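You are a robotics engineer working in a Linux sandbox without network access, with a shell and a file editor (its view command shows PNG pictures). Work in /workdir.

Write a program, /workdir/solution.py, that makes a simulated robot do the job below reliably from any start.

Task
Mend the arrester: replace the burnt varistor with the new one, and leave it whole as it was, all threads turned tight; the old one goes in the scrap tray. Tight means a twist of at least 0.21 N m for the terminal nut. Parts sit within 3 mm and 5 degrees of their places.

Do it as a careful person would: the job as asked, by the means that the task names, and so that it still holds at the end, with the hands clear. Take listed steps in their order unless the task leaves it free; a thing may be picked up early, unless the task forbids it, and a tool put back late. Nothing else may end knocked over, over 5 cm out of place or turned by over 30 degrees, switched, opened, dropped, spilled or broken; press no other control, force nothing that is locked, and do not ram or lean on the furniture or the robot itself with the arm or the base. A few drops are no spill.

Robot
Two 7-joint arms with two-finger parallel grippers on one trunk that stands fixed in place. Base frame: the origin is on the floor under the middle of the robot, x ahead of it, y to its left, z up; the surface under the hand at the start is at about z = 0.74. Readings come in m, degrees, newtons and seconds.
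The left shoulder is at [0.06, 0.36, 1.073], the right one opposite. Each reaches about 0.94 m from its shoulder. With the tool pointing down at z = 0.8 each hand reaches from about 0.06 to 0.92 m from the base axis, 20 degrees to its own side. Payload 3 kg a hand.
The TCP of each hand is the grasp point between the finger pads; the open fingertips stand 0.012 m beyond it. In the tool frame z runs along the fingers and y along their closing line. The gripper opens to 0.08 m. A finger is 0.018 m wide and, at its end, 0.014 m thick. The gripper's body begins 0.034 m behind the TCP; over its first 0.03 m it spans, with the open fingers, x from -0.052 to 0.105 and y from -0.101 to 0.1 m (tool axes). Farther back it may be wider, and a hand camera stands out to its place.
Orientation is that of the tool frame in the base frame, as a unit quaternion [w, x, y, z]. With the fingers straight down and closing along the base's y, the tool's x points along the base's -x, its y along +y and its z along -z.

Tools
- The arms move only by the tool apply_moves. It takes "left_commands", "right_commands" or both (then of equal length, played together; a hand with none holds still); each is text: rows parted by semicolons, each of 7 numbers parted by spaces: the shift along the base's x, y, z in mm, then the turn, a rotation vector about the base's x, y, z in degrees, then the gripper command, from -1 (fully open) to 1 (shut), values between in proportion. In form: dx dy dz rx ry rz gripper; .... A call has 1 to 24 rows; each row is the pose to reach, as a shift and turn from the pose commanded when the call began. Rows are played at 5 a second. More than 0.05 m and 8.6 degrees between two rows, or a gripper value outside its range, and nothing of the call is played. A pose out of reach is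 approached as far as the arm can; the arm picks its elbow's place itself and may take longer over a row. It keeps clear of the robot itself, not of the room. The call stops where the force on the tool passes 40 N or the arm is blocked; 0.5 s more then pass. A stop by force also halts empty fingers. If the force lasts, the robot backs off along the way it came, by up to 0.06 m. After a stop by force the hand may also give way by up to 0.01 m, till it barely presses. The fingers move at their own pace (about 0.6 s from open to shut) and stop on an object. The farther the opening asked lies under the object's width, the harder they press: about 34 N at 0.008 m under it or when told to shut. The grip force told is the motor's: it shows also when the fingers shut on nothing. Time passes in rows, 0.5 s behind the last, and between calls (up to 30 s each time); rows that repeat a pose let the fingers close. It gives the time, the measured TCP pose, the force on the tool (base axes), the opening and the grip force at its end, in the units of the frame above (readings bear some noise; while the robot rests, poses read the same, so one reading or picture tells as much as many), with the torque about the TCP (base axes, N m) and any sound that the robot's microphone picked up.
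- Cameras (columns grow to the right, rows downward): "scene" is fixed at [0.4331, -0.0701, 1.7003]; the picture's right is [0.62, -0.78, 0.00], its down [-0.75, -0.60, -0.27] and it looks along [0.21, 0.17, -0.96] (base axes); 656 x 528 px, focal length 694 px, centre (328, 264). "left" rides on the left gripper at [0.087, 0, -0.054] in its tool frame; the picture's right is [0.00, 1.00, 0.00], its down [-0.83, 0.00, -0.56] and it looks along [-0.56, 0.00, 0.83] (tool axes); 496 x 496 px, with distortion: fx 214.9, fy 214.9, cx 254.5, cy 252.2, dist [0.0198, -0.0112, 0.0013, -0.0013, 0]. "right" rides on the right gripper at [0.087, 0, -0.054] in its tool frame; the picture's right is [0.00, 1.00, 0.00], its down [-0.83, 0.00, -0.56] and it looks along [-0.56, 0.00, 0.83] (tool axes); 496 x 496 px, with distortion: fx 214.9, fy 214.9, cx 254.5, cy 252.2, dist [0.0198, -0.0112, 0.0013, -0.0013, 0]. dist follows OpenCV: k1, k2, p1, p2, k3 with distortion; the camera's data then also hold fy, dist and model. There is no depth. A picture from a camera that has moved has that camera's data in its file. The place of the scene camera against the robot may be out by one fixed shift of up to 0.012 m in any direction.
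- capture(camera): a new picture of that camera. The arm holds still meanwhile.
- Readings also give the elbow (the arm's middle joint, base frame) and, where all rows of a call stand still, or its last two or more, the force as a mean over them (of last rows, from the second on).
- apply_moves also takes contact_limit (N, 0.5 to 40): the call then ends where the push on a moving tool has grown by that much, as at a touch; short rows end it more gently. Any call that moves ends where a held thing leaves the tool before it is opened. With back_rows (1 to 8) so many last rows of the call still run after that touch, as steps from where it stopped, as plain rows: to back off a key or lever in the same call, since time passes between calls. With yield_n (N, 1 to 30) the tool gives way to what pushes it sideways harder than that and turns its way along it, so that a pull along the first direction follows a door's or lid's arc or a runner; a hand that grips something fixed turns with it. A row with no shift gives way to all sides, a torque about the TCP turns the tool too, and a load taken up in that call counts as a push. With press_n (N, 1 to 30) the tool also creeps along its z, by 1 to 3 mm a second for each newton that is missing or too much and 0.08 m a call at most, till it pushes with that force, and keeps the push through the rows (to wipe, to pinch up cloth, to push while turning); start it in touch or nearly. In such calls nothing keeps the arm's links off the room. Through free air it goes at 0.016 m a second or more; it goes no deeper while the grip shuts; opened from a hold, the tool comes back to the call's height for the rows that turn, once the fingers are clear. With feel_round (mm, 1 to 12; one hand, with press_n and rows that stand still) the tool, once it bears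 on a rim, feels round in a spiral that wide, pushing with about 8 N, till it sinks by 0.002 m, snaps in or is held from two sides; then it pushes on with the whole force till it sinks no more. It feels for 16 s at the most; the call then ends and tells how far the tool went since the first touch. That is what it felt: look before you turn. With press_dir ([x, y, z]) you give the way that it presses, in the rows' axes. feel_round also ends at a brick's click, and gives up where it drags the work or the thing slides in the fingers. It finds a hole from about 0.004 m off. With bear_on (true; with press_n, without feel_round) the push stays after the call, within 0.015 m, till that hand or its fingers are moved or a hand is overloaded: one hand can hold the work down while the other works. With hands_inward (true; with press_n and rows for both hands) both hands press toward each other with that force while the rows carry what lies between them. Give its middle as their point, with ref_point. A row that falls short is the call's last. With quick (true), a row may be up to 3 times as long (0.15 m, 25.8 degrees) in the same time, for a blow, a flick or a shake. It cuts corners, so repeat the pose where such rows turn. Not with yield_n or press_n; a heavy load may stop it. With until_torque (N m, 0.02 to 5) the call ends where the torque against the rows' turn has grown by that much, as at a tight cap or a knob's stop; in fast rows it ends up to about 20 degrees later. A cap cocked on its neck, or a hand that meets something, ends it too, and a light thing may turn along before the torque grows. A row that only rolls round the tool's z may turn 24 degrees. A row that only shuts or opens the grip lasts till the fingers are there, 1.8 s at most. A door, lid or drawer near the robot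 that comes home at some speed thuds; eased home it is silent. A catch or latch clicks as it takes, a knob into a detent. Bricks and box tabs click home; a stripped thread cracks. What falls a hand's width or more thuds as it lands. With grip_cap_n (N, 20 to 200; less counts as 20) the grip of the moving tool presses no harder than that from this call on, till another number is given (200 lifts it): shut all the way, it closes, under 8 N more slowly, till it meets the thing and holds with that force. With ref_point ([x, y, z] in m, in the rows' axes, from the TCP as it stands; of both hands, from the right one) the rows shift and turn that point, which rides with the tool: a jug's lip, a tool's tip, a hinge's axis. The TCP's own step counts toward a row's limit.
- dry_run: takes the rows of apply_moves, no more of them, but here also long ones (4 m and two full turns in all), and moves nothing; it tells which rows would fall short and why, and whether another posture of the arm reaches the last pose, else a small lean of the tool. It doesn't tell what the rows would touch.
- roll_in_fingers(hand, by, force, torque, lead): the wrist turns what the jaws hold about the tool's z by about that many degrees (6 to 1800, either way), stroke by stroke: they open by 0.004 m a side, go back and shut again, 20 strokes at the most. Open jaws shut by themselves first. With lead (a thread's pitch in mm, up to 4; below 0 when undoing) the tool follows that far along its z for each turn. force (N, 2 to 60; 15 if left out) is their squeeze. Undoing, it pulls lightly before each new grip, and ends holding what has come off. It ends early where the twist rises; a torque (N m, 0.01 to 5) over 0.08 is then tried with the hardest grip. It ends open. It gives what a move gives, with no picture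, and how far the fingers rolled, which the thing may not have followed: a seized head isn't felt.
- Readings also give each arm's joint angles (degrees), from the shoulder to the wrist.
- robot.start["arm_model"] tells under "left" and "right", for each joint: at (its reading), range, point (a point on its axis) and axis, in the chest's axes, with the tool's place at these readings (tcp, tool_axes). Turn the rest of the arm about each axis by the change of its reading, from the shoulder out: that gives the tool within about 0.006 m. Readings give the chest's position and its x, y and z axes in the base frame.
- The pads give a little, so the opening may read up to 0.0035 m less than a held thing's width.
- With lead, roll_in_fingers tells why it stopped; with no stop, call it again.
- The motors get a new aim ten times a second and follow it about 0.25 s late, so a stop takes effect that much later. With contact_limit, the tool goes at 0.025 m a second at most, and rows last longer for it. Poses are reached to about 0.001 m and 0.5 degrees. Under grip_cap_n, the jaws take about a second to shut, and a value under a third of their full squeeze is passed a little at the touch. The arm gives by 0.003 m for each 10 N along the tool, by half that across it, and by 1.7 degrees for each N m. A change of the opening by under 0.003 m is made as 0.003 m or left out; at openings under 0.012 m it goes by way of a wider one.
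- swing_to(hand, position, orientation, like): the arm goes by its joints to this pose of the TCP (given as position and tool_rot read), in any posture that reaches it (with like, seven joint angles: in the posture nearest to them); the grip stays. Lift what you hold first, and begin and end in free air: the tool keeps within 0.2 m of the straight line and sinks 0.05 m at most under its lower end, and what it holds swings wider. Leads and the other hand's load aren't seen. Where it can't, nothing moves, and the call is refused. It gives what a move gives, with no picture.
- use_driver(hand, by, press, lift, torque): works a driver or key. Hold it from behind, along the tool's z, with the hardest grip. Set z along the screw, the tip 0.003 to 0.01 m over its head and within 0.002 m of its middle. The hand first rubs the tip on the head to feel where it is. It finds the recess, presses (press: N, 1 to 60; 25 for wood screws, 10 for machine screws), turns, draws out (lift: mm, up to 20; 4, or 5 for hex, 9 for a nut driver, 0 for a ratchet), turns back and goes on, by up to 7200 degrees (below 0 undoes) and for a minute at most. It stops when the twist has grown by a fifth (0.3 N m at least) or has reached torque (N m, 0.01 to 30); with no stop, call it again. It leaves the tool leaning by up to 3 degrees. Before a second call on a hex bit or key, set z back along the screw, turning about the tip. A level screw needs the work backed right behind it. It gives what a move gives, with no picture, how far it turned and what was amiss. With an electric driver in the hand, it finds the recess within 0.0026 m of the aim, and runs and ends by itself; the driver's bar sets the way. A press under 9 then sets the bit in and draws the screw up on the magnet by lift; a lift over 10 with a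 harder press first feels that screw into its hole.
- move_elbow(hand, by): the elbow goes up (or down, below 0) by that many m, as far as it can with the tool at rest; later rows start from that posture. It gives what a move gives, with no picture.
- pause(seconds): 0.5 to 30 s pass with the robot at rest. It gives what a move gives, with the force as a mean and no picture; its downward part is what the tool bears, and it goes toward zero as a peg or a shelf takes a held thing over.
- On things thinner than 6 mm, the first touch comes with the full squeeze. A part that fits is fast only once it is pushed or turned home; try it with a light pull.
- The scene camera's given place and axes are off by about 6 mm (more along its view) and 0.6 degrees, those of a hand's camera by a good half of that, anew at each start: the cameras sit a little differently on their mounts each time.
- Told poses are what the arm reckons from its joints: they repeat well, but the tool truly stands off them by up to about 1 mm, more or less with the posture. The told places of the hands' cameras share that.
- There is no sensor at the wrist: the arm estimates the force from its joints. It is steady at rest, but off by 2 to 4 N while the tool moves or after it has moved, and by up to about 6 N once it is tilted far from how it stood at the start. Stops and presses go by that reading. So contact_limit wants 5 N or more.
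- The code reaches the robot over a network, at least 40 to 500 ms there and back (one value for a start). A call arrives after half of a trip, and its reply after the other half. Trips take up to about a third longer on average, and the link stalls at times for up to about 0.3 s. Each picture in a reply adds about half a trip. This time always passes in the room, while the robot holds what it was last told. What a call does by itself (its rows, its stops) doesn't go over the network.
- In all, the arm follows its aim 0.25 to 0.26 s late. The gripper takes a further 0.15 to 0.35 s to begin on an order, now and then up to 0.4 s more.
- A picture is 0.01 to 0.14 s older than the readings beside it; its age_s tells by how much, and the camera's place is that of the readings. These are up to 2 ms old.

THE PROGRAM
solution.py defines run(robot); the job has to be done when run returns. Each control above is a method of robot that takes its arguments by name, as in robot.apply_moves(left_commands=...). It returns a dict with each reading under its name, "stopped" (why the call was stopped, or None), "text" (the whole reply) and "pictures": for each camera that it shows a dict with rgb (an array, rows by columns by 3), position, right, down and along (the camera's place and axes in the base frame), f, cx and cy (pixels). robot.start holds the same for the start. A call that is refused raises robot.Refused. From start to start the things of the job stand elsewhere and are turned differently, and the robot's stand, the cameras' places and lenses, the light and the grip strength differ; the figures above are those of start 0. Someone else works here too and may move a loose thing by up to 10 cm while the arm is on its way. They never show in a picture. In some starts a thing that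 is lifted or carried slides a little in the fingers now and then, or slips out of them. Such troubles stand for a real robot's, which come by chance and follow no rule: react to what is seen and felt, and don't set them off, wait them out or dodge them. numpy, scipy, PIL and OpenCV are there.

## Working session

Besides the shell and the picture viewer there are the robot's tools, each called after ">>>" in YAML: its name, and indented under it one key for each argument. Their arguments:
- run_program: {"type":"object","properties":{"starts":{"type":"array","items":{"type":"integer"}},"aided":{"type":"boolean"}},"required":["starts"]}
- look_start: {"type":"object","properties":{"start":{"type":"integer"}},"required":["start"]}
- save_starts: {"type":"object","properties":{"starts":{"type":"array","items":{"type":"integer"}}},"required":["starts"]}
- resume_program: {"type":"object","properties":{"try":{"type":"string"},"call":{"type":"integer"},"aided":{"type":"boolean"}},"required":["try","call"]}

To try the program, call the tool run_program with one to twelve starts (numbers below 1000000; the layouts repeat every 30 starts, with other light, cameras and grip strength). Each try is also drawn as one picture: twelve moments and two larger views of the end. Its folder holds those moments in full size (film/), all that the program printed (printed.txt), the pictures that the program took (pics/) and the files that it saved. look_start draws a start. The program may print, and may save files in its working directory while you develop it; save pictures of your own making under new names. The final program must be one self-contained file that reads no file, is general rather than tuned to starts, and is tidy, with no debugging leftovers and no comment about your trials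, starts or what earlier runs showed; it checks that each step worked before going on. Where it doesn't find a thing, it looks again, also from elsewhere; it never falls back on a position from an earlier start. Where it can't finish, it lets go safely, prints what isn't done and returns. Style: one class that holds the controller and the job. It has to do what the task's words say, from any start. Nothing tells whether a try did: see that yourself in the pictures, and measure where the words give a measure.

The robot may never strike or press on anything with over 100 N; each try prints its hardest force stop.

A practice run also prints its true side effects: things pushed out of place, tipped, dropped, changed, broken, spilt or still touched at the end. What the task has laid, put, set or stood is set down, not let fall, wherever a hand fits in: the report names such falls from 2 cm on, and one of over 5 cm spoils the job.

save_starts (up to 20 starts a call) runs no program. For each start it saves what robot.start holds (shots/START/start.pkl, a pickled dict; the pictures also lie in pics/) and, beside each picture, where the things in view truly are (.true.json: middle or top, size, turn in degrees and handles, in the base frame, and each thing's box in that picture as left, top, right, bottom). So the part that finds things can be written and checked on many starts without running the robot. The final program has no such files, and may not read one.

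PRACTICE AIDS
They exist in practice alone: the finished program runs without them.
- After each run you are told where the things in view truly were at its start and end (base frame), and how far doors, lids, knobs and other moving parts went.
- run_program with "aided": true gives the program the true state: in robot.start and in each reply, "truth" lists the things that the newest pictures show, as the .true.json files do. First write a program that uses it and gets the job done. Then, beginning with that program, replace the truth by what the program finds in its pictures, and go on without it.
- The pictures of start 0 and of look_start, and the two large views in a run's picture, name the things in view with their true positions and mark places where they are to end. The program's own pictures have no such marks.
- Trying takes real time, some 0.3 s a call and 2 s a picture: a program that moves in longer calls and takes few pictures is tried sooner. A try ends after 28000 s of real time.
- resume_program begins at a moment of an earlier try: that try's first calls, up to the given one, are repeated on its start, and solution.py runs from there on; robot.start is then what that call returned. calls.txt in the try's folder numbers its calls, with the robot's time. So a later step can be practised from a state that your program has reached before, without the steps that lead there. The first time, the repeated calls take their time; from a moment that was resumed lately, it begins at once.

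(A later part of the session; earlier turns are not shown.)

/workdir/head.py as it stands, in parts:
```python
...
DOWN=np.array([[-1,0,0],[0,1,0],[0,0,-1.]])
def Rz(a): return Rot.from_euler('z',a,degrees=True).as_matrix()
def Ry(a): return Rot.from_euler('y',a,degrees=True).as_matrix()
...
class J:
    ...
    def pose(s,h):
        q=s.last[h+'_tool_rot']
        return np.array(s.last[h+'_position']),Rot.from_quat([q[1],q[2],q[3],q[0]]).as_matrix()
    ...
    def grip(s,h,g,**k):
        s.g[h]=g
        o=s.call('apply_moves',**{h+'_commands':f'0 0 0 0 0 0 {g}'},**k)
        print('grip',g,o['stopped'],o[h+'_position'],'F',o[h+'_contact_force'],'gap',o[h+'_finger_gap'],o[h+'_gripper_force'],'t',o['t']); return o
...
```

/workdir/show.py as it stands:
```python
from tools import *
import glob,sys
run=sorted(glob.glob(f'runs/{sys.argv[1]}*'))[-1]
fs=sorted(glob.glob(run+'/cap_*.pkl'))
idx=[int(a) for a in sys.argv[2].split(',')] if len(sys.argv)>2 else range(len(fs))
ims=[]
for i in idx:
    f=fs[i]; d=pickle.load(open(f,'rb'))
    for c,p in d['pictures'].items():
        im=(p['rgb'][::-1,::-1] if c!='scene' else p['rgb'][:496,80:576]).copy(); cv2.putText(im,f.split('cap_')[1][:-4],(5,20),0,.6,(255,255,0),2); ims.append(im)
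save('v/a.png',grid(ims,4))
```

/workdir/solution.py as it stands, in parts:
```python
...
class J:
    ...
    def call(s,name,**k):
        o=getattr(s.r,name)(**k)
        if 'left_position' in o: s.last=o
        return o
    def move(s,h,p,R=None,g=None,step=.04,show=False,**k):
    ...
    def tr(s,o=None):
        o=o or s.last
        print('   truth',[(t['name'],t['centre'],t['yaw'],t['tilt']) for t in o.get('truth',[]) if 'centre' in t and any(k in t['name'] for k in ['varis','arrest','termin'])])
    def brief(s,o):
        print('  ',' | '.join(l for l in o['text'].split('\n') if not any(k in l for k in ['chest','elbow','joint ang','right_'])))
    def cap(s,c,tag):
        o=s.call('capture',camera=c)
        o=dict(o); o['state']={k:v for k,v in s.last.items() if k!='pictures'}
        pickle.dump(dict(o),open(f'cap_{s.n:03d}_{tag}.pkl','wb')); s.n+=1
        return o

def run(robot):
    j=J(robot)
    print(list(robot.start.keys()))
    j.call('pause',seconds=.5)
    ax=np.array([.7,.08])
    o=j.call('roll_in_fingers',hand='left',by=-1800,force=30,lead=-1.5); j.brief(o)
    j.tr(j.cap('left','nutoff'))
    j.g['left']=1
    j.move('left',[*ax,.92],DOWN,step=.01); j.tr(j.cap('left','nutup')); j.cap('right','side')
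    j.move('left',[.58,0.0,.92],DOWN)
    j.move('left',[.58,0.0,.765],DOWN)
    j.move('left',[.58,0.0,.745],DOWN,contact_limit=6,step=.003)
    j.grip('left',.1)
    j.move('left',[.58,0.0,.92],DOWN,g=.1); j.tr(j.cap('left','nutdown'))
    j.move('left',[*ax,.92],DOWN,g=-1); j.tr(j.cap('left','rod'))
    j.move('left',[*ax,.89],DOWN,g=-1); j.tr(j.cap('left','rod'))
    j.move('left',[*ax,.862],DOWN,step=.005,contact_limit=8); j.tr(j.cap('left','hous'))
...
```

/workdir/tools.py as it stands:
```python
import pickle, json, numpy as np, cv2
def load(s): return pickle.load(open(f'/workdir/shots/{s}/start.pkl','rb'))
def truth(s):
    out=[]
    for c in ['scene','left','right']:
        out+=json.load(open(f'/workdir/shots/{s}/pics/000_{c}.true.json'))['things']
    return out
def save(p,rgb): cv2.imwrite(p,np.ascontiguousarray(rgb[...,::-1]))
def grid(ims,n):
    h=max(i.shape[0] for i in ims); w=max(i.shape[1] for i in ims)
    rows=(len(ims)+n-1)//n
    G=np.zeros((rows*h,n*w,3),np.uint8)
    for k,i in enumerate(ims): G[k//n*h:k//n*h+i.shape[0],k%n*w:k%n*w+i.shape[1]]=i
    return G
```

View /workdir/v/a.png

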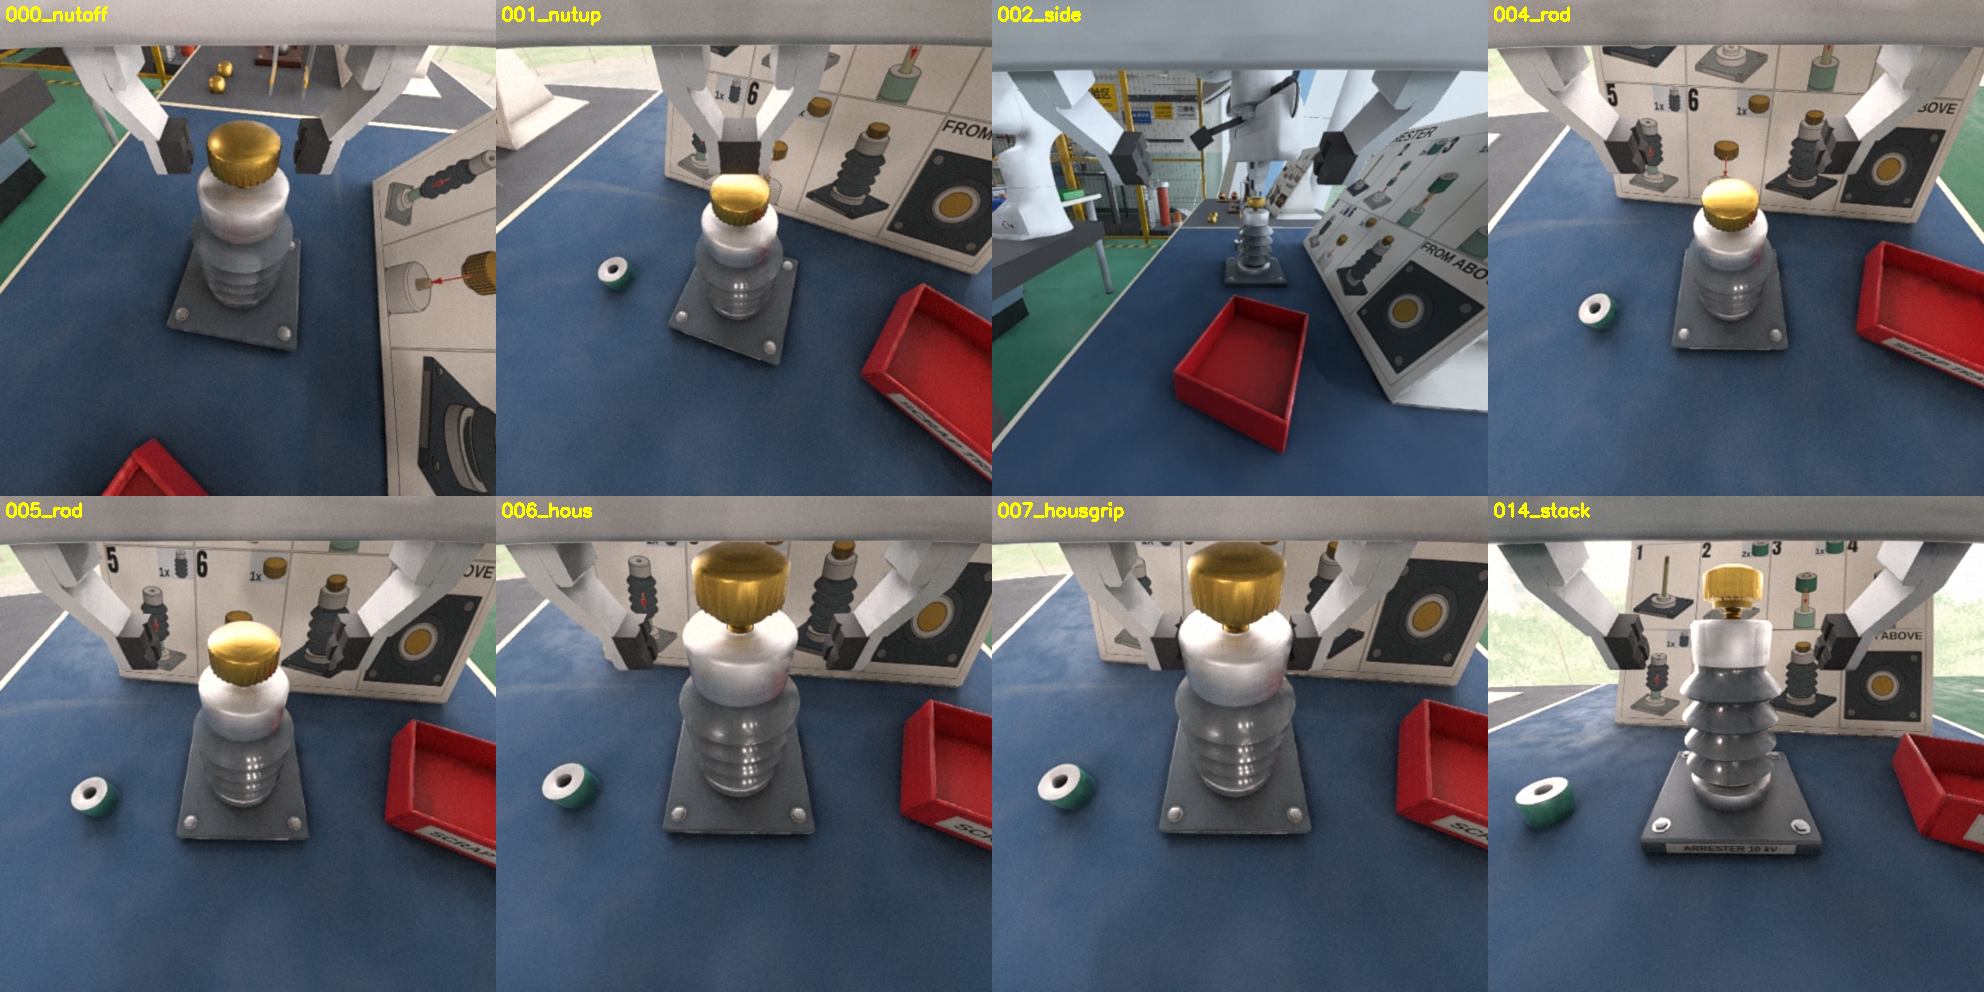

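```bash
cd /workdir; head -4 runs/004_start0/calls.txt; sed -n 19,23p runs/004_start0/calls.txt; python3 - <<'E'
s=open('solution.py').read()
s=s.replace("""    print(list(robot.start.keys()))
    j.call('pause',seconds=.5)
""","")
s=s.replace("""    o=j.call('roll_in_fingers',hand='left',by=-1800,force=30,lead=-1.5); j.brief(o)
    j.tr(j.cap('left','nutoff'))
    j.g['left']=1
""","""    for i in range(4):
        o=j.call('roll_in_fingers',hand='left',by=-720,force=30,lead=-1.5); j.brief(o)
        j.tr(j.cap('left','nutoff'))
        if o['left_finger_gap']<.036: break
    else: return
    j.g['left']=1
    j.move('left',[*ax,.92],None,step=.01)
""")
open('solution.py','w').write(s)
E
```

```text
1 2.4 s apply_moves
2 2.6 s capture
3 4.4 s apply_moves
4 4.7 s capture
19 96.1 s capture
20 97.5 s pause
21 162.1 s roll_in_fingers
22 162.3 s capture
23 165.4 s apply_moves
```

>>> resume_program:
  try: "runs/004_start0"
  call: 22
  aided: true

```text
start 0: the program ran to its end; ended at 367 s after 44 calls; force stops 0; side effects: arr nut on the floor; picture: runs/005_start0/film.png
truly, at the start (base frame, m): varistor middle [0.677, 0.212, 0.751], turned 163.0 degrees; arrester housing middle [0.7, 0.08, 0.815], turned -90.0 degrees; terminal nut middle [0.7, 0.08, 0.876], turned -90.0 degrees; scrap tray top [0.679, -0.126, 0.743], turned -114.0 degrees; tail resistor middle [0.705, -0.32, 0.787], turned -75.0 degrees; blue capacitor middle [0.79, -0.32, 0.787], turned -102.0 degrees; connecting cup middle [0.62, -0.32, 0.757], turned -98.0 degrees; scrap tray middle [0.679, -0.126, 0.757], turned -114.0 degrees; support insulator middle [0.79, -0.4, 0.787], turned -82.0 degrees; connecting cup middle [0.62, -0.4, 0.757], turned -70.0 degrees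; connecting cup middle [0.705, -0.4, 0.757], turned -105.0 degrees; yellow capacitor middle [0.79, -0.48, 0.787], turned -95.0 degrees; connecting cup middle [0.62, -0.48, 0.757], turned -90.0 degrees; connecting cup middle [0.705, -0.48, 0.757], turned -80.0 degrees
truly, at the end (base frame, m): varistor middle [0.7, 0.08, 0.783], turned -90.0 degrees; varistor middle [0.7, 0.08, 0.805], turned -90.0 degrees; varistor middle [0.677, 0.212, 0.751], turned 163.0 degrees; varistor middle [0.7, 0.08, 0.849], turned -90.0 degrees; arrester housing middle [0.56, 0.2, 0.791], turned -90.0 degrees; burnt varistor middle [0.7, 0.08, 0.827], turned -90.0 degrees; scrap tray middle [0.679, -0.126, 0.757], turned -114.0 degrees; leaflet middle [0.921, 0.029, 0.873], turned -96.0 degrees; tail resistor middle [0.705, -0.32, 0.787], turned -75.0 degrees; blue capacitor middle [0.79, -0.32, 0.787], turned -102.0 degrees; connecting cup middle [0.62, -0.32, 0.757], turned -98.0 degrees; connecting cup middle [0.705, -0.4, 0.757], turned -105.0 degrees; connecting cup middle [0.62, -0.4, 0.757], turned -70.0 degrees; dome nut middle [0.58, 0.48, 0.752], turned -90.0 degrees; spark guard middle [0.72, 0.515, 0.824], turned -90.0 degrees
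one F [0.0, -0.4, -1.0] gap 0.0465 t 346.2 []
   truth []
move left [0.7   0.08  0.995] err [ 0.1  0.4 -0.2] [-0.11  0.11 -0.46] None F [-0.8, 0.7, -3.2] gap 0.0465 t 349.4 []
   truth []
move left [0.56  0.2   0.995] err [0.1 0.  0. ] [ 0.34 -0.11  0.11] None F [-1.7, -1.3, -1.6] gap 0.0465 t 352.0 []
move left [0.56 0.2  0.85] err [ 0.1  0.3 -0.2] [-0.23 -0.23  0.  ] None F [-0.3, -0.5, -0.7] gap 0.0465 t 353.6 []
move left [0.56 0.2  0.83] err [ 0.3 -0.4  8.4] [0.11 0.11 0.11] stopped in row 7 (left hand): the force on the tool changed by as much as was asked; the commanded pose now lies on the row's line, as far along as the tool got F [-1.6, 0.9, -0.7] gap 0.0465 t 355.6 []
grip -1 None [0.5604, 0.1996, 0.8386] F [-1.5, 0.6, 1.5] gap 0.0798 0.0 t 356.9
move left [0.56 0.2  0.93] err [-0.8 -0.6 -0.6] [0.11 0.11 0.11] None F [-0.8, 0.8, 0.1] gap 0.0798 t 358.2 []
   truth [('varistor', [0.7, 0.08, 0.783], -90.0, 0), ('varistor', [0.7, 0.08, 0.805], -90.0, 0), ('varistor', [0.677, 0.212, 0.751], 163.0, 0), ('varistor', [0.7, 0.08, 0.849], -90.0, 0), ('arrester housing', [0.56, 0.2, 0.791], -90.0, 0), ('burnt varistor', [0.7, 0.08, 0.827], -90.0, 0)]
move left [0.7  0.08 0.93] err [0.4 0.1 0.2] [0.   0.11 0.11] None F [-1.4, 0.3, 0.7] gap 0.0798 t 360.4 []
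   truth [('varistor', [0.7, 0.08, 0.783], -90.0, 0), ('varistor', [0.7, 0.08, 0.805], -90.0, 0), ('varistor', [0.677, 0.212, 0.751], 163.0, 0), ('varistor', [0.7, 0.08, 0.849], -90.0, 0), ('arrester housing', [0.56, 0.2, 0.791], -90.0, 0), ('burnt varistor', [0.7, 0.08, 0.827], -90.0, 0)]
move left [0.7   0.08  0.895] err [0.  0.4 0. ] [-0.23 -0.11  0.11] None F [-0.9, 1.0, 1.7] gap 0.0798 t 361.7 []
   truth [('varistor', [0.7, 0.08, 0.783], -90.0, 0), ('varistor', [0.7, 0.08, 0.805], -90.0, 0), ('varistor', [0.677, 0.212, 0.751], 163.0, 0), ('varistor', [0.7, 0.08, 0.849], -90.0, 0), ('arrester housing', [0.56, 0.2, 0.791], -90.0, 0), ('burnt varistor', [0.7, 0.08, 0.827], -90.0, 0)]
move left [0.66 0.08 0.86] err [-0.7 -0.3  0.4] [ 0.03 -0.02 -0.11] None F [-0.2, -0.3, 1.0] gap 0.0798 t 363.5 []
   truth [('varistor', [0.7, 0.08, 0.783], -90.0, 0), ('varistor', [0.7, 0.08, 0.805], -90.0, 0), ('varistor', [0.677, 0.212, 0.751], 163.0, 0), ('varistor', [0.7, 0.08, 0.849], -90.0, 0), ('arrester housing', [0.56, 0.2, 0.791], -90.0, 0), ('burnt varistor', [0.7, 0.08, 0.827], -90.0, 0)]
move right [ 0.7  -0.01  0.87] err [ 0.1 -1.9 -0.7] [ 0.15 -0.02  0.33] None F [-0.6, -4.1, -0.6] gap 0.0801 t 365.8 []
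```

```bash
cd /workdir; head -n 24 runs/005_start0/printed.txt | cut -c1-520; ls runs/005_start0/*.pkl | xargs -n1 basename | tr '\n' ' '
```

```text
   t: 226.5 | left_position: [0.7, 0.0804, 0.8923] | left_tool_rot: [-0.003, 0.763, -0.646, 0.01] | left_contact_force: [-1.1, 0.3, -1.5] | left_mean force: [-0.66, 0.34, -1.6] | left_moment: [-0.11, -0.05, 0.05] | left_finger_gap: 0.0483 | left_gripper_force: 0.1 | fingers rolled: -720.0 | strokes: 5
   truth [('varistor', [0.677, 0.212, 0.751], 163.0, 0), ('arrester housing', [0.7, 0.08, 0.815], -90.0, 0), ('terminal nut', [0.7, 0.08, 0.885], 15.0, 0)]
   t: 291.8 | left_position: [0.6998, 0.0798, 0.8934] | left_tool_rot: [0.006, 0.674, 0.738, 0.005] | left_contact_force: [0.0, 0.1, -0.4] | left_mean force: [-0.1, 0.01, -0.59] | left_moment: [-0.14, -0.09, -0.06] | left_finger_gap: 0.0479 | left_gripper_force: 0.1 | fingers rolled: -357.0 | strokes: 6
   truth [('varistor', [0.677, 0.212, 0.751], 163.0, 0), ('arrester housing', [0.7, 0.08, 0.815], -90.0, 0), ('terminal nut', [0.7, 0.08, 0.885], 16.0, 0)]
   t: 321.1 | left_position: [0.701, 0.0783, 0.8999] | left_tool_rot: [-0.004, 0.872, -0.49, 0.002] | left_contact_force: [1.3, 0.4, 0.0] | left_moment: [-0.07, 0.17, -0.03] | left_finger_gap: 0.0311 | left_gripper_force: 33.6 | fingers rolled: -241.0 | strokes: 5 | stopped: it has come off its thread and is still held
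   truth [('varistor', [0.677, 0.212, 0.751], 163.0, 0), ('arrester housing', [0.7, 0.08, 0.815], -90.0, 0), ('terminal nut', [0.7, 0.08, 0.89], 21.0, 0)]
move left [0.7  0.08 0.92] err [ 0.2  0.  -0.3] [0. 0. 0.] None F [0.2, -0.6, -1.6] gap 0.0311 t 322.9 []
move left [0.7  0.08 0.92] err [ 0.1 -0.1  0.2] [-0.11  0.    0.46] None F [0.1, 0.9, -0.4] gap 0.0311 t 326.9 []
   truth [('varistor', [0.677, 0.212, 0.751], 163.0, 0), ('arrester housing', [0.7, 0.08, 0.815], -90.0, 0), ('terminal nut', [0.701, 0.08, 0.911], -100.0, 0)]
move left [0.58 0.   0.92] err [19.4 14.2  0.4] [ 0.34  0.   -0.57] stopped in row 4 (left hand): the held thing left the tool; the commanded pose is now the measured one F [-0.7, -1.2, -0.1] gap 0.0 t 329.0 []
move left [0.58  0.    0.765] err [-0.6 -0.2  0. ] [-0.11 -0.11 -0.11] None F [-0.7, -0.7, 2.1] gap 0.0 t 330.5 []
move left [0.58  0.    0.745] err [0.6 0.1 7.8] [-0.11 -0.11 -0.11] stopped in row 7 (left hand): the force on the tool changed by as much as was asked; the commanded pose now lies on the row's line, as far along as the tool got F [-0.3, -0.2, 2.3] gap 0.0 t 332.6 []
grip 0.1 None [0.5806, -0.0, 0.7528] F [-0.4, -0.2, 2.4] gap 0.036 0.1 t 333.9
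move left [0.58 0.   0.92] err [-0.6  0.1 -0.5] [0.23 0.11 0.11] None F [0.7, 0.2, 0.3] gap 0.036 t 335.6 []
   truth []
move left [0.7  0.08 0.92] err [ 0.7 -0.1  0.4] [0.   0.46 0.  ] None F [0.6, -1.7, 0.5] gap 0.0801 t 337.5 []
   truth []
move left [0.7  0.08 0.89] err [-0.4  0.2 -0.5] [-0.11 -0.34  0.11] None F [-0.4, -0.2, 1.1] gap 0.0801 t 338.9 []
   truth []
move left [0.7   0.08  0.862] err [0.3 0.  0.4] [-0.11 -0.34  0.11] None F [1.4, -0.1, 1.1] gap 0.0801 t 341.2 []
   truth []
grip 1 None [0.7002, 0.0795, 0.8623] F [0.8, 0.0, 0.8] gap 0.0465 34.5 t 343.5
   truth []
move left [0.7  0.08 0.9 ] err [-0.3  0.3  0.3] [-0.11  0.23  0.11] None F [0.0, -0.4, -1.0] gap 0.0465 t 346.2 []
cap_000_nutoff.pkl cap_001_nutoff.pkl cap_002_nutoff.pkl cap_003_nutup.pkl cap_004_side.pkl cap_005_nutdown.pkl cap_006_rod.pkl cap_007_rod.pkl cap_008_hous.pkl cap_009_housgrip.pkl cap_010_housup.pkl cap_011_housup.pkl cap_012_side.pkl cap_013_housdown.pkl cap_014_stack.pkl cap_015_stack.pkl cap_016_stack.pkl cap_017_side.pkl cap_018_scene.pkl 
```

```bash
cd /workdir && python3 show.py 005 0,2,3,6,7,11,12,13,14,15,16,17
```

```text
(no output)
```

View /workdir/v/a.png

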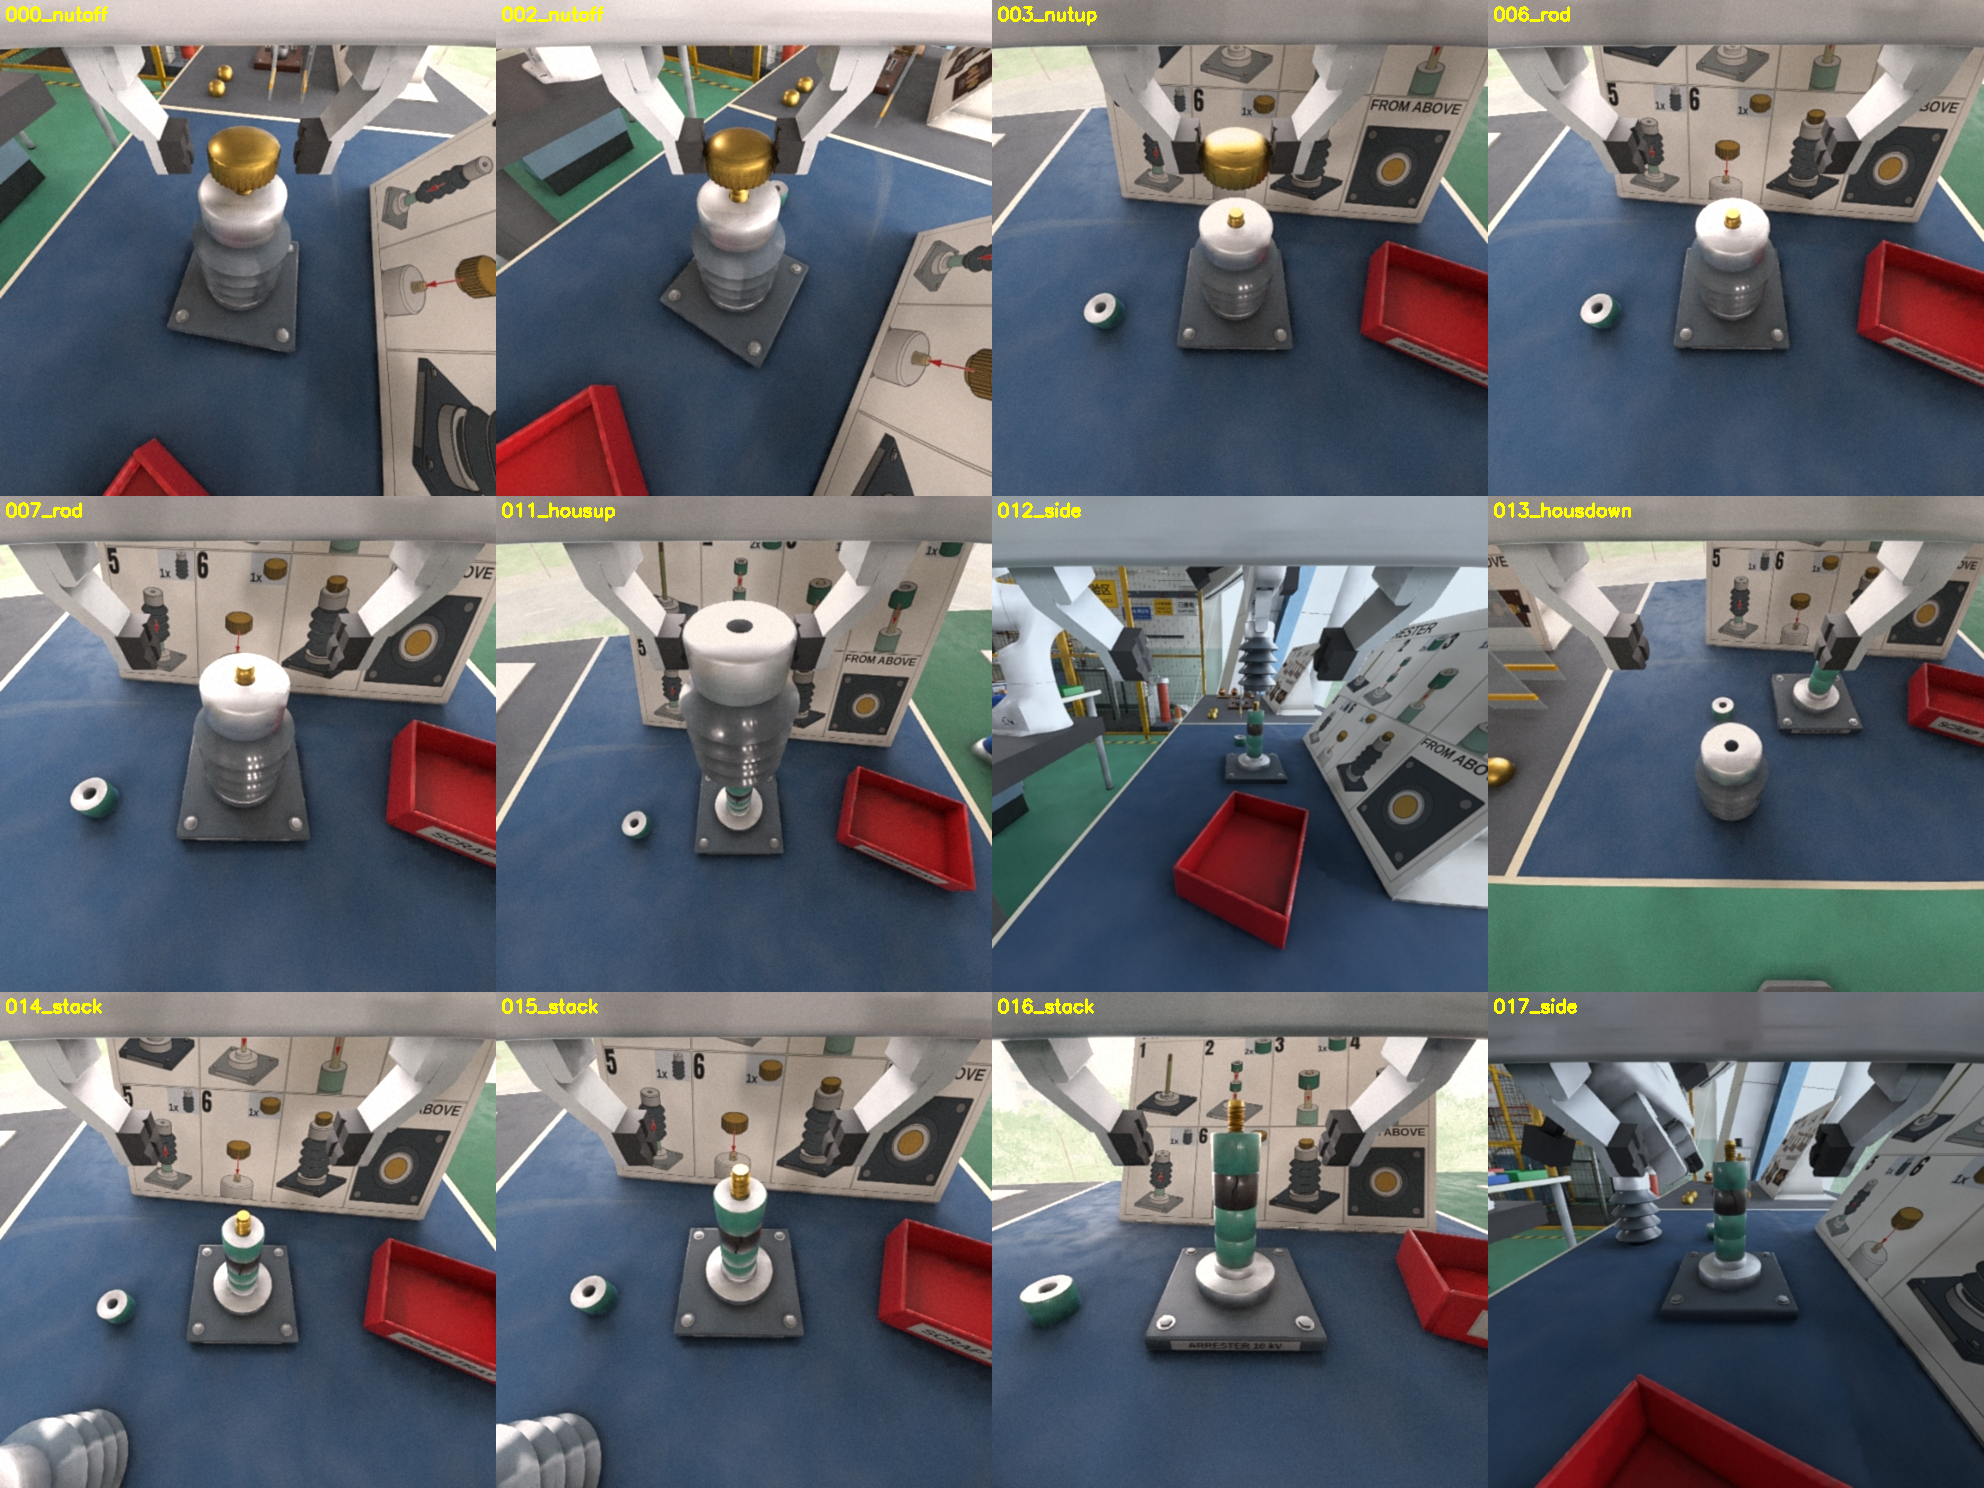

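```bash
cd /workdir
python3 - <<'E'
from tools import *
import glob
def P(run,i):
    f=sorted(glob.glob(f'runs/{run}*/cap_*.pkl'))[i]; d=pickle.load(open(f,'rb')); return list(d['pictures'].values())[0]
def crop(p,x0,y0,w,h,k):
    im=p['rgb'][::-1,::-1][y0:y0+h,x0:x0+w]; return cv2.resize(im,None,fx=k,fy=k,interpolation=cv2.INTER_CUBIC)
save('v/a.png',np.hstack([crop(P('004',14),170,50,150,300,3.4),crop(P('005',16),170,80,150,300,3.4),crop(P('005',12),190,60,160,300,3.4)[:, :400],crop(P('005',17),90,60,150,300,3.4)]))
E
```

```text
(no output)
```

View /workdir/v/a.png

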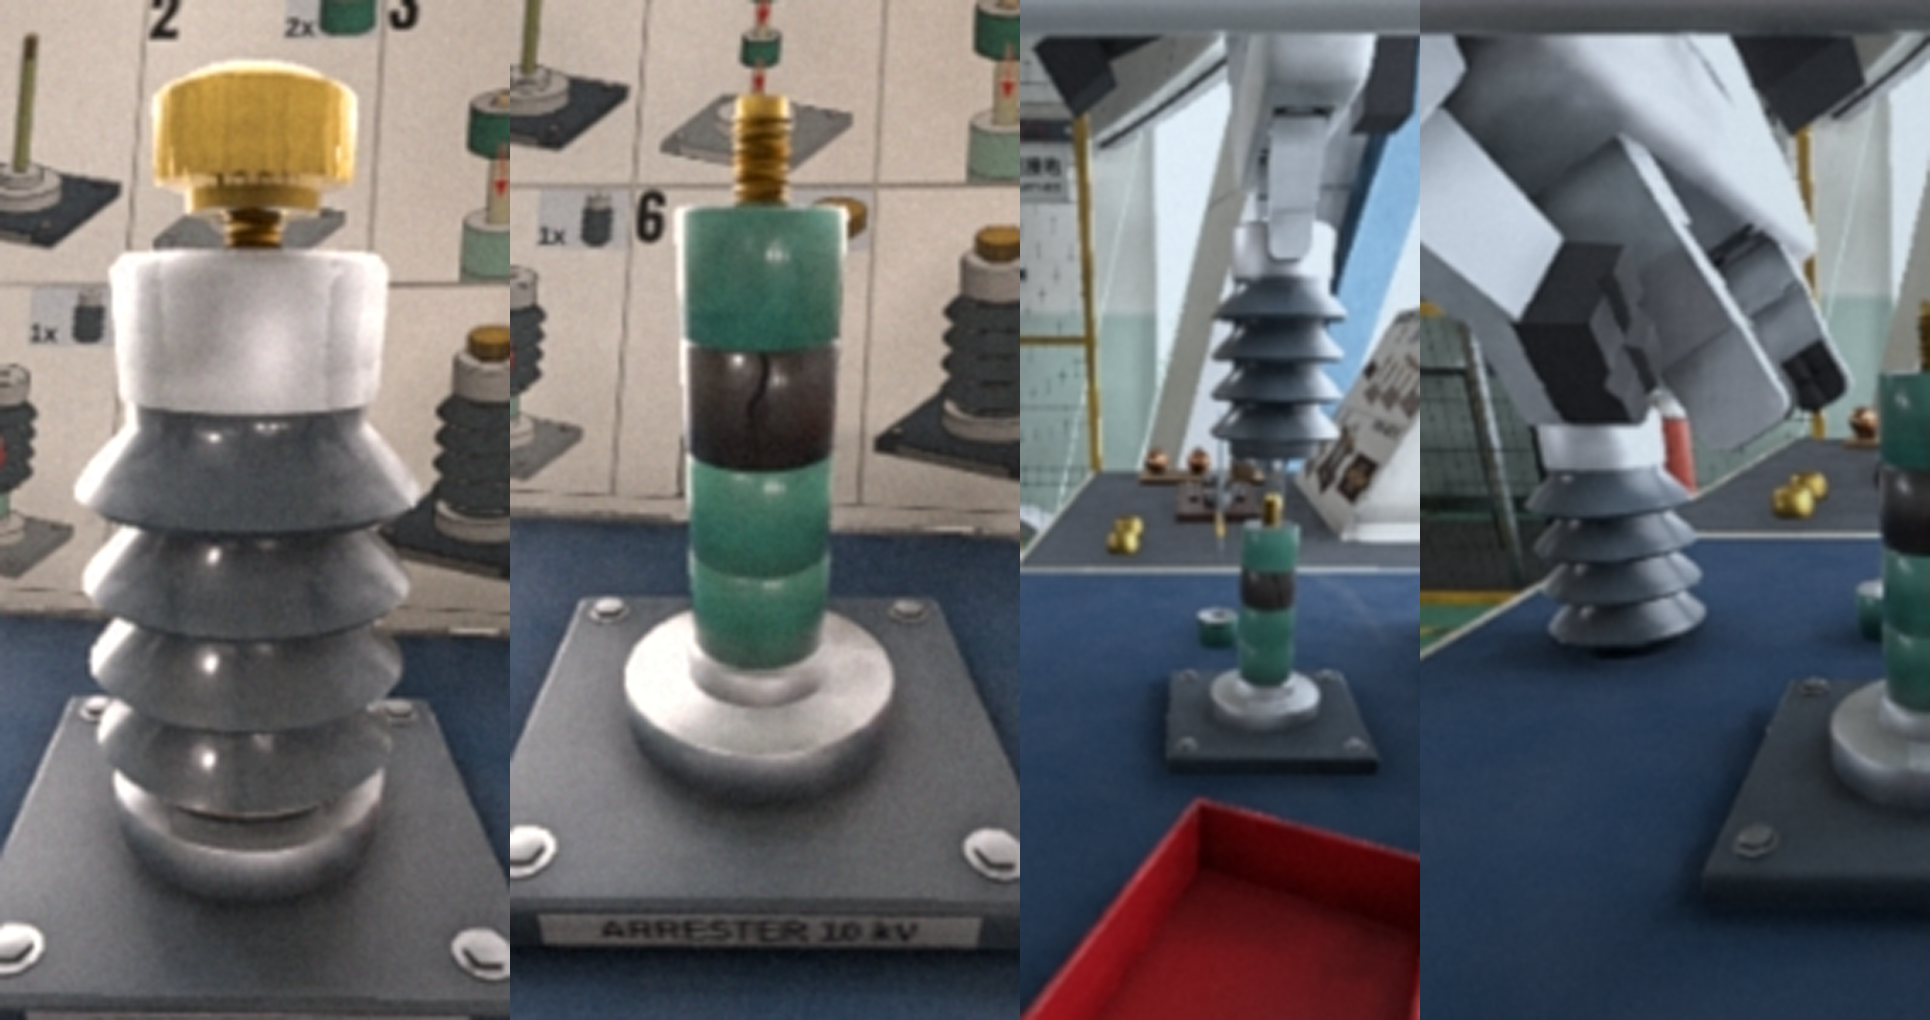

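```bash
cd /workdir && sed -n 22,34p runs/005_start0/calls.txt | tr '\n' ';'; cat head.py > solution.py; cat >> solution.py <<'E'
def run(robot):
    j=J(robot); j.g['left']=1
    for k in range(1,13):
        o=j.move('left',[.7-.01*k,.08-.00667*k,.92],DOWN,step=.004)
        if k%3==0: j.tr(j.cap('left','carry'))
        if o['stopped']: j.tr(j.cap('left','lost')); j.cap('scene','lost'); return
    j.move('left',[.58,0.0,.765],DOWN)
    j.move('left',[.58,0.0,.745],DOWN,contact_limit=6,step=.003); j.tr(j.cap('left','carry'))
E
```

```text
22 162.3 s capture;23 226.5 s roll_in_fingers;24 226.7 s capture;25 291.8 s roll_in_fingers;26 292.0 s capture;27 321.1 s roll_in_fingers;28 321.4 s capture;29 322.9 s apply_moves;30 326.9 s apply_moves;31 327.1 s capture;32 327.4 s capture;33 329.0 s apply_moves;34 330.5 s apply_moves;
```

>>> resume_program:
  try: "runs/005_start0"
  call: 32
  aided: true

```text
start 0: the program ran to its end; ended at 331 s after 19 calls; force stops 0; side effects: arr nut is still touched; picture: runs/006_start0/film.png
truly, at the start (base frame, m): varistor middle [0.677, 0.212, 0.751], turned 163.0 degrees; arrester housing middle [0.7, 0.08, 0.815], turned -90.0 degrees; terminal nut middle [0.7, 0.08, 0.876], turned -90.0 degrees; scrap tray top [0.679, -0.126, 0.743], turned -114.0 degrees; tail resistor middle [0.705, -0.32, 0.787], turned -75.0 degrees; blue capacitor middle [0.79, -0.32, 0.787], turned -102.0 degrees; connecting cup middle [0.62, -0.32, 0.757], turned -98.0 degrees; scrap tray middle [0.679, -0.126, 0.757], turned -114.0 degrees; support insulator middle [0.79, -0.4, 0.787], turned -82.0 degrees; connecting cup middle [0.62, -0.4, 0.757], turned -70.0 degrees; connecting cup middle [0.705, -0.4, 0.757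], turned -105.0 degrees; yellow capacitor middle [0.79, -0.48, 0.787], turned -95.0 degrees; connecting cup middle [0.62, -0.48, 0.757], turned -90.0 degrees; connecting cup middle [0.705, -0.48, 0.757], turned -80.0 degrees
truly, at the end (base frame, m): varistor middle [0.677, 0.212, 0.751], turned 163.0 degrees; arrester housing middle [0.7, 0.08, 0.815], turned -90.0 degrees; terminal nut middle [0.58, 0.0, 0.749], turned -103.0 degrees; scrap tray top [0.679, -0.126, 0.743], turned -114.0 degrees; scrap tray middle [0.679, -0.126, 0.757], turned -114.0 degrees; connecting cup middle [0.62, -0.32, 0.757], turned -98.0 degrees; leaflet middle [0.921, 0.029, 0.873], turned -96.0 degrees
3] gap 0.0311 t 309.7 []
move left [0.68   0.0667 0.92  ] err [ 0.1 -0.1  0.5] [-0.46 -0.11  0.34] None F [0.9, 1.3, 0.1] gap 0.0311 t 311.3 []
move left [0.67 0.06 0.92] err [-0.6 -0.4 -0.1] [ 0.34 -0.23 -0.11] None F [-0.2, 0.0, 0.1] gap 0.0311 t 312.8 []
   truth [('varistor', [0.677, 0.212, 0.751], 163.0, 0), ('arrester housing', [0.7, 0.08, 0.815], -90.0, 0), ('terminal nut', [0.669, 0.059, 0.909], -103.0, 1)]
move left [0.66   0.0533 0.92  ] err [ 0.5  0.8 -0.7] [ 0.    0.23 -0.11] None F [0.0, 1.0, 0.4] gap 0.0311 t 314.5 []
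move left [0.65   0.0467 0.92  ] err [-0.6 -0.8  0.5] [ 0.    0.23 -0.11] None F [0.0, 0.1, -1.1] gap 0.0311 t 316.0 []
move left [0.64 0.04 0.92] err [0.1 0.1 0.1] [-0.11 -0.46  0.46] None F [0.0, 0.1, -1.2] gap 0.0311 t 317.4 []
   truth [('varistor', [0.677, 0.212, 0.751], 163.0, 0), ('arrester housing', [0.7, 0.08, 0.815], -90.0, 0), ('terminal nut', [0.64, 0.04, 0.91], -103.0, 1)]
move left [0.63   0.0333 0.92  ] err [ 0.9  0.1 -0.4] [ 0.    0.23 -0.11] None F [1.2, 0.8, 0.4] gap 0.0311 t 319.4 []
move left [0.62   0.0266 0.92  ] err [-1.2  0.1 -0.5] [ 0.34 -0.23 -0.11] None F [1.4, 0.7, 0.9] gap 0.0311 t 320.9 []
move left [0.61 0.02 0.92] err [0.7 0.4 0.4] [0.   0.34 0.  ] None F [0.3, 0.0, -0.2] gap 0.0311 t 322.2 []
   truth [('varistor', [0.677, 0.212, 0.751], 163.0, 0), ('arrester housing', [0.7, 0.08, 0.815], -90.0, 0), ('terminal nut', [0.611, 0.02, 0.91], -103.0, 1)]
move left [0.6    0.0133 0.92  ] err [-0.6 -0.  -0.3] [-0.46  0.    0.  ] None F [0.5, 2.3, -1.2] gap 0.0311 t 324.1 []
move left [0.59   0.0066 0.92  ] err [ 0.8 -0.3  0.6] [ 0.46 -0.11  0.  ] None F [-0.2, 0.7, 0.1] gap 0.0311 t 325.5 []
move left [ 0.58 -0.    0.92] err [-0.5 -0.3  0.1] [-0.34  0.    0.11] None F [2.0, 0.5, 0.3] gap 0.0311 t 327.0 []
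   truth [('varistor', [0.677, 0.212, 0.751], 163.0, 0), ('arrester housing', [0.7, 0.08, 0.815], -90.0, 0), ('terminal nut', [0.58, -0.001, 0.909], -103.0, 2)]
move left [0.58  0.    0.765] err [ 0.1  0.1 -0.7] [ 0.11 -0.23  0.  ] None F [-1.6, -1.0, -0.4] gap 0.0311 t 329.0 []
move left [0.58  0.    0.745] err [ 0.1 -0.2 14.5] [ 0.11 -0.23  0.11] stopped in row 4 (left hand): the force on the tool changed by as much as was asked; the commanded pose now lies on the row's line, as far along as the tool got F [-1.6, -0.5, 0.7] gap 0.0311 t 330.6 []
   truth [('varistor', [0.677, 0.212, 0.751], 163.0, 0), ('arrester housing', [0.7, 0.08, 0.815], -90.0, 0), ('terminal nut', [0.58, 0.0, 0.749], -103.0, 1)]
```

```bash
cd /workdir && cat head.py > solution.py; cat >> solution.py <<'E'
def run(robot):
    j=J(robot); j.g['left']=1
    for k in range(6):
        o=j.move('left',[.58,0.0,.92] if k%2==0 else [.7,.08,.92],DOWN)
        j.tr(j.cap('left','carry'))
        if o['stopped']: j.cap('scene','lost'); return
E
```

```text
(no output)
```

>>> resume_program:
  try: "runs/005_start0"
  call: 32
  aided: true

```text
start 0: the program ran to its end; ended at 321 s after 12 calls; force stops 0; side effects: arr nut is still touched; picture: runs/007_start0/film.png
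truly, at the start (base frame, m): varistor middle [0.677, 0.212, 0.751], turned 163.0 degrees; arrester housing middle [0.7, 0.08, 0.815], turned -90.0 degrees; terminal nut middle [0.7, 0.08, 0.876], turned -90.0 degrees; scrap tray top [0.679, -0.126, 0.743], turned -114.0 degrees; tail resistor middle [0.705, -0.32, 0.787], turned -75.0 degrees; blue capacitor middle [0.79, -0.32, 0.787], turned -102.0 degrees; connecting cup middle [0.62, -0.32, 0.757], turned -98.0 degrees; scrap tray middle [0.679, -0.126, 0.757], turned -114.0 degrees; support insulator middle [0.79, -0.4, 0.787], turned -82.0 degrees; connecting cup middle [0.62, -0.4, 0.757], turned -70.0 degrees; connecting cup middle [0.705, -0.4, 0.757], turned -105.0 degrees; yellow capacitor middle [0.79, -0.48, 0.787], turned -95.0 degrees; connecting cup middle [0.62, -0.48, 0.757], turned -90.0 degrees; connecting cup middle [0.705, -0.48, 0.757], turned -80.0 degrees
truly, at the end (base frame, m): varistor middle [0.677, 0.212, 0.751], turned 163.0 degrees; arrester housing middle [0.7, 0.08, 0.815], turned -90.0 degrees; terminal nut middle [0.701, 0.08, 0.91], turned -103.0 degrees; scrap tray top [0.679, -0.126, 0.743], turned -114.0 degrees; scrap tray middle [0.679, -0.126, 0.757], turned -114.0 degrees; connecting cup middle [0.62, -0.32, 0.757], turned -98.0 degrees; leaflet middle [0.921, 0.029, 0.873], turned -96.0 degrees; spark guard middle [0.72, 0.515, 0.824], turned -90.0 degrees
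move left [0.58 0.   0.92] err [-0.1  0.2 -0.1] [-0.23 -0.11 -0.46] None F [0.6, 1.0, 0.3] gap 0.0311 t 309.7 []
   truth [('varistor', [0.677, 0.212, 0.751], 163.0, 0), ('arrester housing', [0.7, 0.08, 0.815], -90.0, 0), ('terminal nut', [0.58, -0.001, 0.909], -104.0, 1)]
move left [0.7  0.08 0.92] err [0.1 0.2 0.1] [-0.11  0.23  0.23] None F [-1.4, 0.4, -0.5] gap 0.0311 t 311.7 []
   truth [('varistor', [0.677, 0.212, 0.751], 163.0, 0), ('arrester housing', [0.7, 0.08, 0.815], -90.0, 0), ('terminal nut', [0.701, 0.08, 0.91], -103.0, 1)]
move left [0.58 0.   0.92] err [ 0.9  0.1 -0.6] [0.11 0.11 0.11] None F [-0.6, -0.3, 0.5] gap 0.0311 t 314.2 []
   truth [('varistor', [0.677, 0.212, 0.751], 163.0, 0), ('arrester housing', [0.7, 0.08, 0.815], -90.0, 0), ('terminal nut', [0.581, 0.0, 0.909], -103.0, 1)]
move left [0.7  0.08 0.92] err [-1.3 -1.5  1. ] [ 0.34 -0.11 -0.11] None F [-1.0, 0.3, -2.2] gap 0.0311 t 316.8 []
   truth [('varistor', [0.677, 0.212, 0.751], 163.0, 0), ('arrester housing', [0.7, 0.08, 0.815], -90.0, 0), ('terminal nut', [0.699, 0.079, 0.91], -103.0, 1)]
move left [0.58 0.   0.92] err [-0.1  0.9 -0.9] [-0.11  0.    0.11] None F [0.3, 1.2, -0.6] gap 0.0311 t 318.6 []
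   truth [('varistor', [0.677, 0.212, 0.751], 163.0, 0), ('arrester housing', [0.7, 0.08, 0.815], -90.0, 0), ('terminal nut', [0.58, 0.0, 0.909], -103.0, 1)]
move left [0.7  0.08 0.92] err [0.8 0.  0.5] [-0.11  0.11  0.  ] None F [0.1, 0.7, 0.1] gap 0.0311 t 320.6 []
   truth [('varistor', [0.677, 0.212, 0.751], 163.0, 0), ('arrester housing', [0.7, 0.08, 0.815], -90.0, 0), ('terminal nut', [0.701, 0.08, 0.91], -103.0, 1)]
```

```bash
cd /workdir
cat head.py > solution.py; cat >> solution.py <<'E'
def stroke(j,h,p1,by,step=20,**k):
    p0,R0=j.pose(h); d=(np.array(p1)-p0)*1000; n=int(np.ceil(abs(by)/step))
    w=-R0[:,2]*by
    rows=';'.join(' '.join(f'{v:.2f}' for v in [*(d*i/n),*(w*i/n),j.g[h]]) for i in range(1,n+1))
    o=j.call('apply_moves',**{h+'_commands':rows},**k)
    print('stroke',by,o['stopped'],o[h+'_position'],'F',o[h+'_contact_force'],'M',o[h+'_moment'],'gap',o[h+'_finger_gap'],'q7',o[h+'_joint angles'][6],'t',o['t'])
    return o
def run(robot):
    j=J(robot); ax=np.array([.7,.08]); L='left'
    o=j.call('dry_run',left_commands='100 -100 -100 0 0 0 -1; 300 -500 -300 0 0 0 -1; 100 -100 -100 0 0 170 -1'); print({k:v for k,v in o.items() if k!='pictures'})
    j.move(L,[.55,.1,.93],DOWN)
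    j.move('right',[.55,-.09,.97],Rz(90)@Ry(-40)@DOWN)
    for y in (0,-45,-90,-180):
        j.move(L,[.55,.1,.93],Rz(y)@DOWN); j.cap('right','hand')
    j.move('right',[.5,-.3,1.05],DOWN)
    j.move(L,[*ax,.93],Rz(-190)@DOWN); j.cap(L,'flip')
    z=.8808
    j.move(L,[*ax,z],g=.1,step=.01); j.cap(L,'flip')
    for k in range(12):
        j.grip(L,1)
        if k==0:
            for i in range(6): stroke(j,L,[*ax,z],1.0,step=.5)
            z+=1.5e-3*234/360; stroke(j,L,[*ax,z],234)
        else:
            z+=1.5e-3*240/360; stroke(j,L,[*ax,z],240)
        if k>=7:
            j.tr(j.cap(L,'turn'))
            o=j.move(L,[*ax,z+.005],contact_limit=7,step=.002)
            if not o['stopped']: break
            j.move(L,[*ax,z],step=.002)
        j.grip(L,.1); stroke(j,L,[*ax,z],-240)
    j.move(L,[*ax,.92],None,step=.01); j.move(L,[*ax,.92],DOWN); j.tr(j.cap(L,'nutup'))
    j.move(L,[.58,0.0,.92],DOWN,step=.02)
    j.move(L,[.58,0.0,.765],DOWN)
    j.move(L,[.58,0.0,.745],DOWN,contact_limit=6,step=.002)
    j.grip(L,.1)
    j.move(L,[.58,0.0,.82],DOWN,g=.1); j.tr(j.cap(L,'nutdown'))
    j.move(L,[.58,0.0,.92],DOWN,g=.1)
    j.move(L,[*ax,.92],DOWN,g=-1)
    j.move(L,[*ax,.858],DOWN,step=.005,contact_limit=8)
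    j.grip(L,1)
    j.move(L,[*ax,.995],DOWN,step=.01)
    j.move(L,[.54,.2,.995],DOWN,step=.02)
    j.move(L,[.54,.2,.85],DOWN)
    j.move(L,[.54,.2,.825],DOWN,contact_limit=6,step=.003)
    j.grip(L,-1)
    j.move(L,[.54,.2,.93],DOWN)
    j.move(L,[*ax,.93],DOWN,g=-.2)
    j.move(L,[*ax,.8535],DOWN,step=.005,contact_limit=8); j.grip(L,1); j.tr(j.cap(L,'v3'))
    j.move(L,[*ax,.91],DOWN,step=.005); j.tr(j.cap(L,'v3up'))
    j.move(L,[.58,.08,.91],DOWN,step=.02); j.move(L,[.58,.08,.77],DOWN); j.move(L,[.58,.08,.75],DOWN,contact_limit=6,step=.002); j.grip(L,-.2)
    j.move(L,[.58,.08,.92],DOWN); j.move(L,[*ax,.92],DOWN); j.tr(j.cap(L,'burnt'))
    j.move(L,[*ax,.855],DOWN,step=.01)
    j.move(L,[*ax,.831],DOWN,step=.001,contact_limit=6); j.tr(j.cap(L,'palm'))
E
```

```text
(no output)
```

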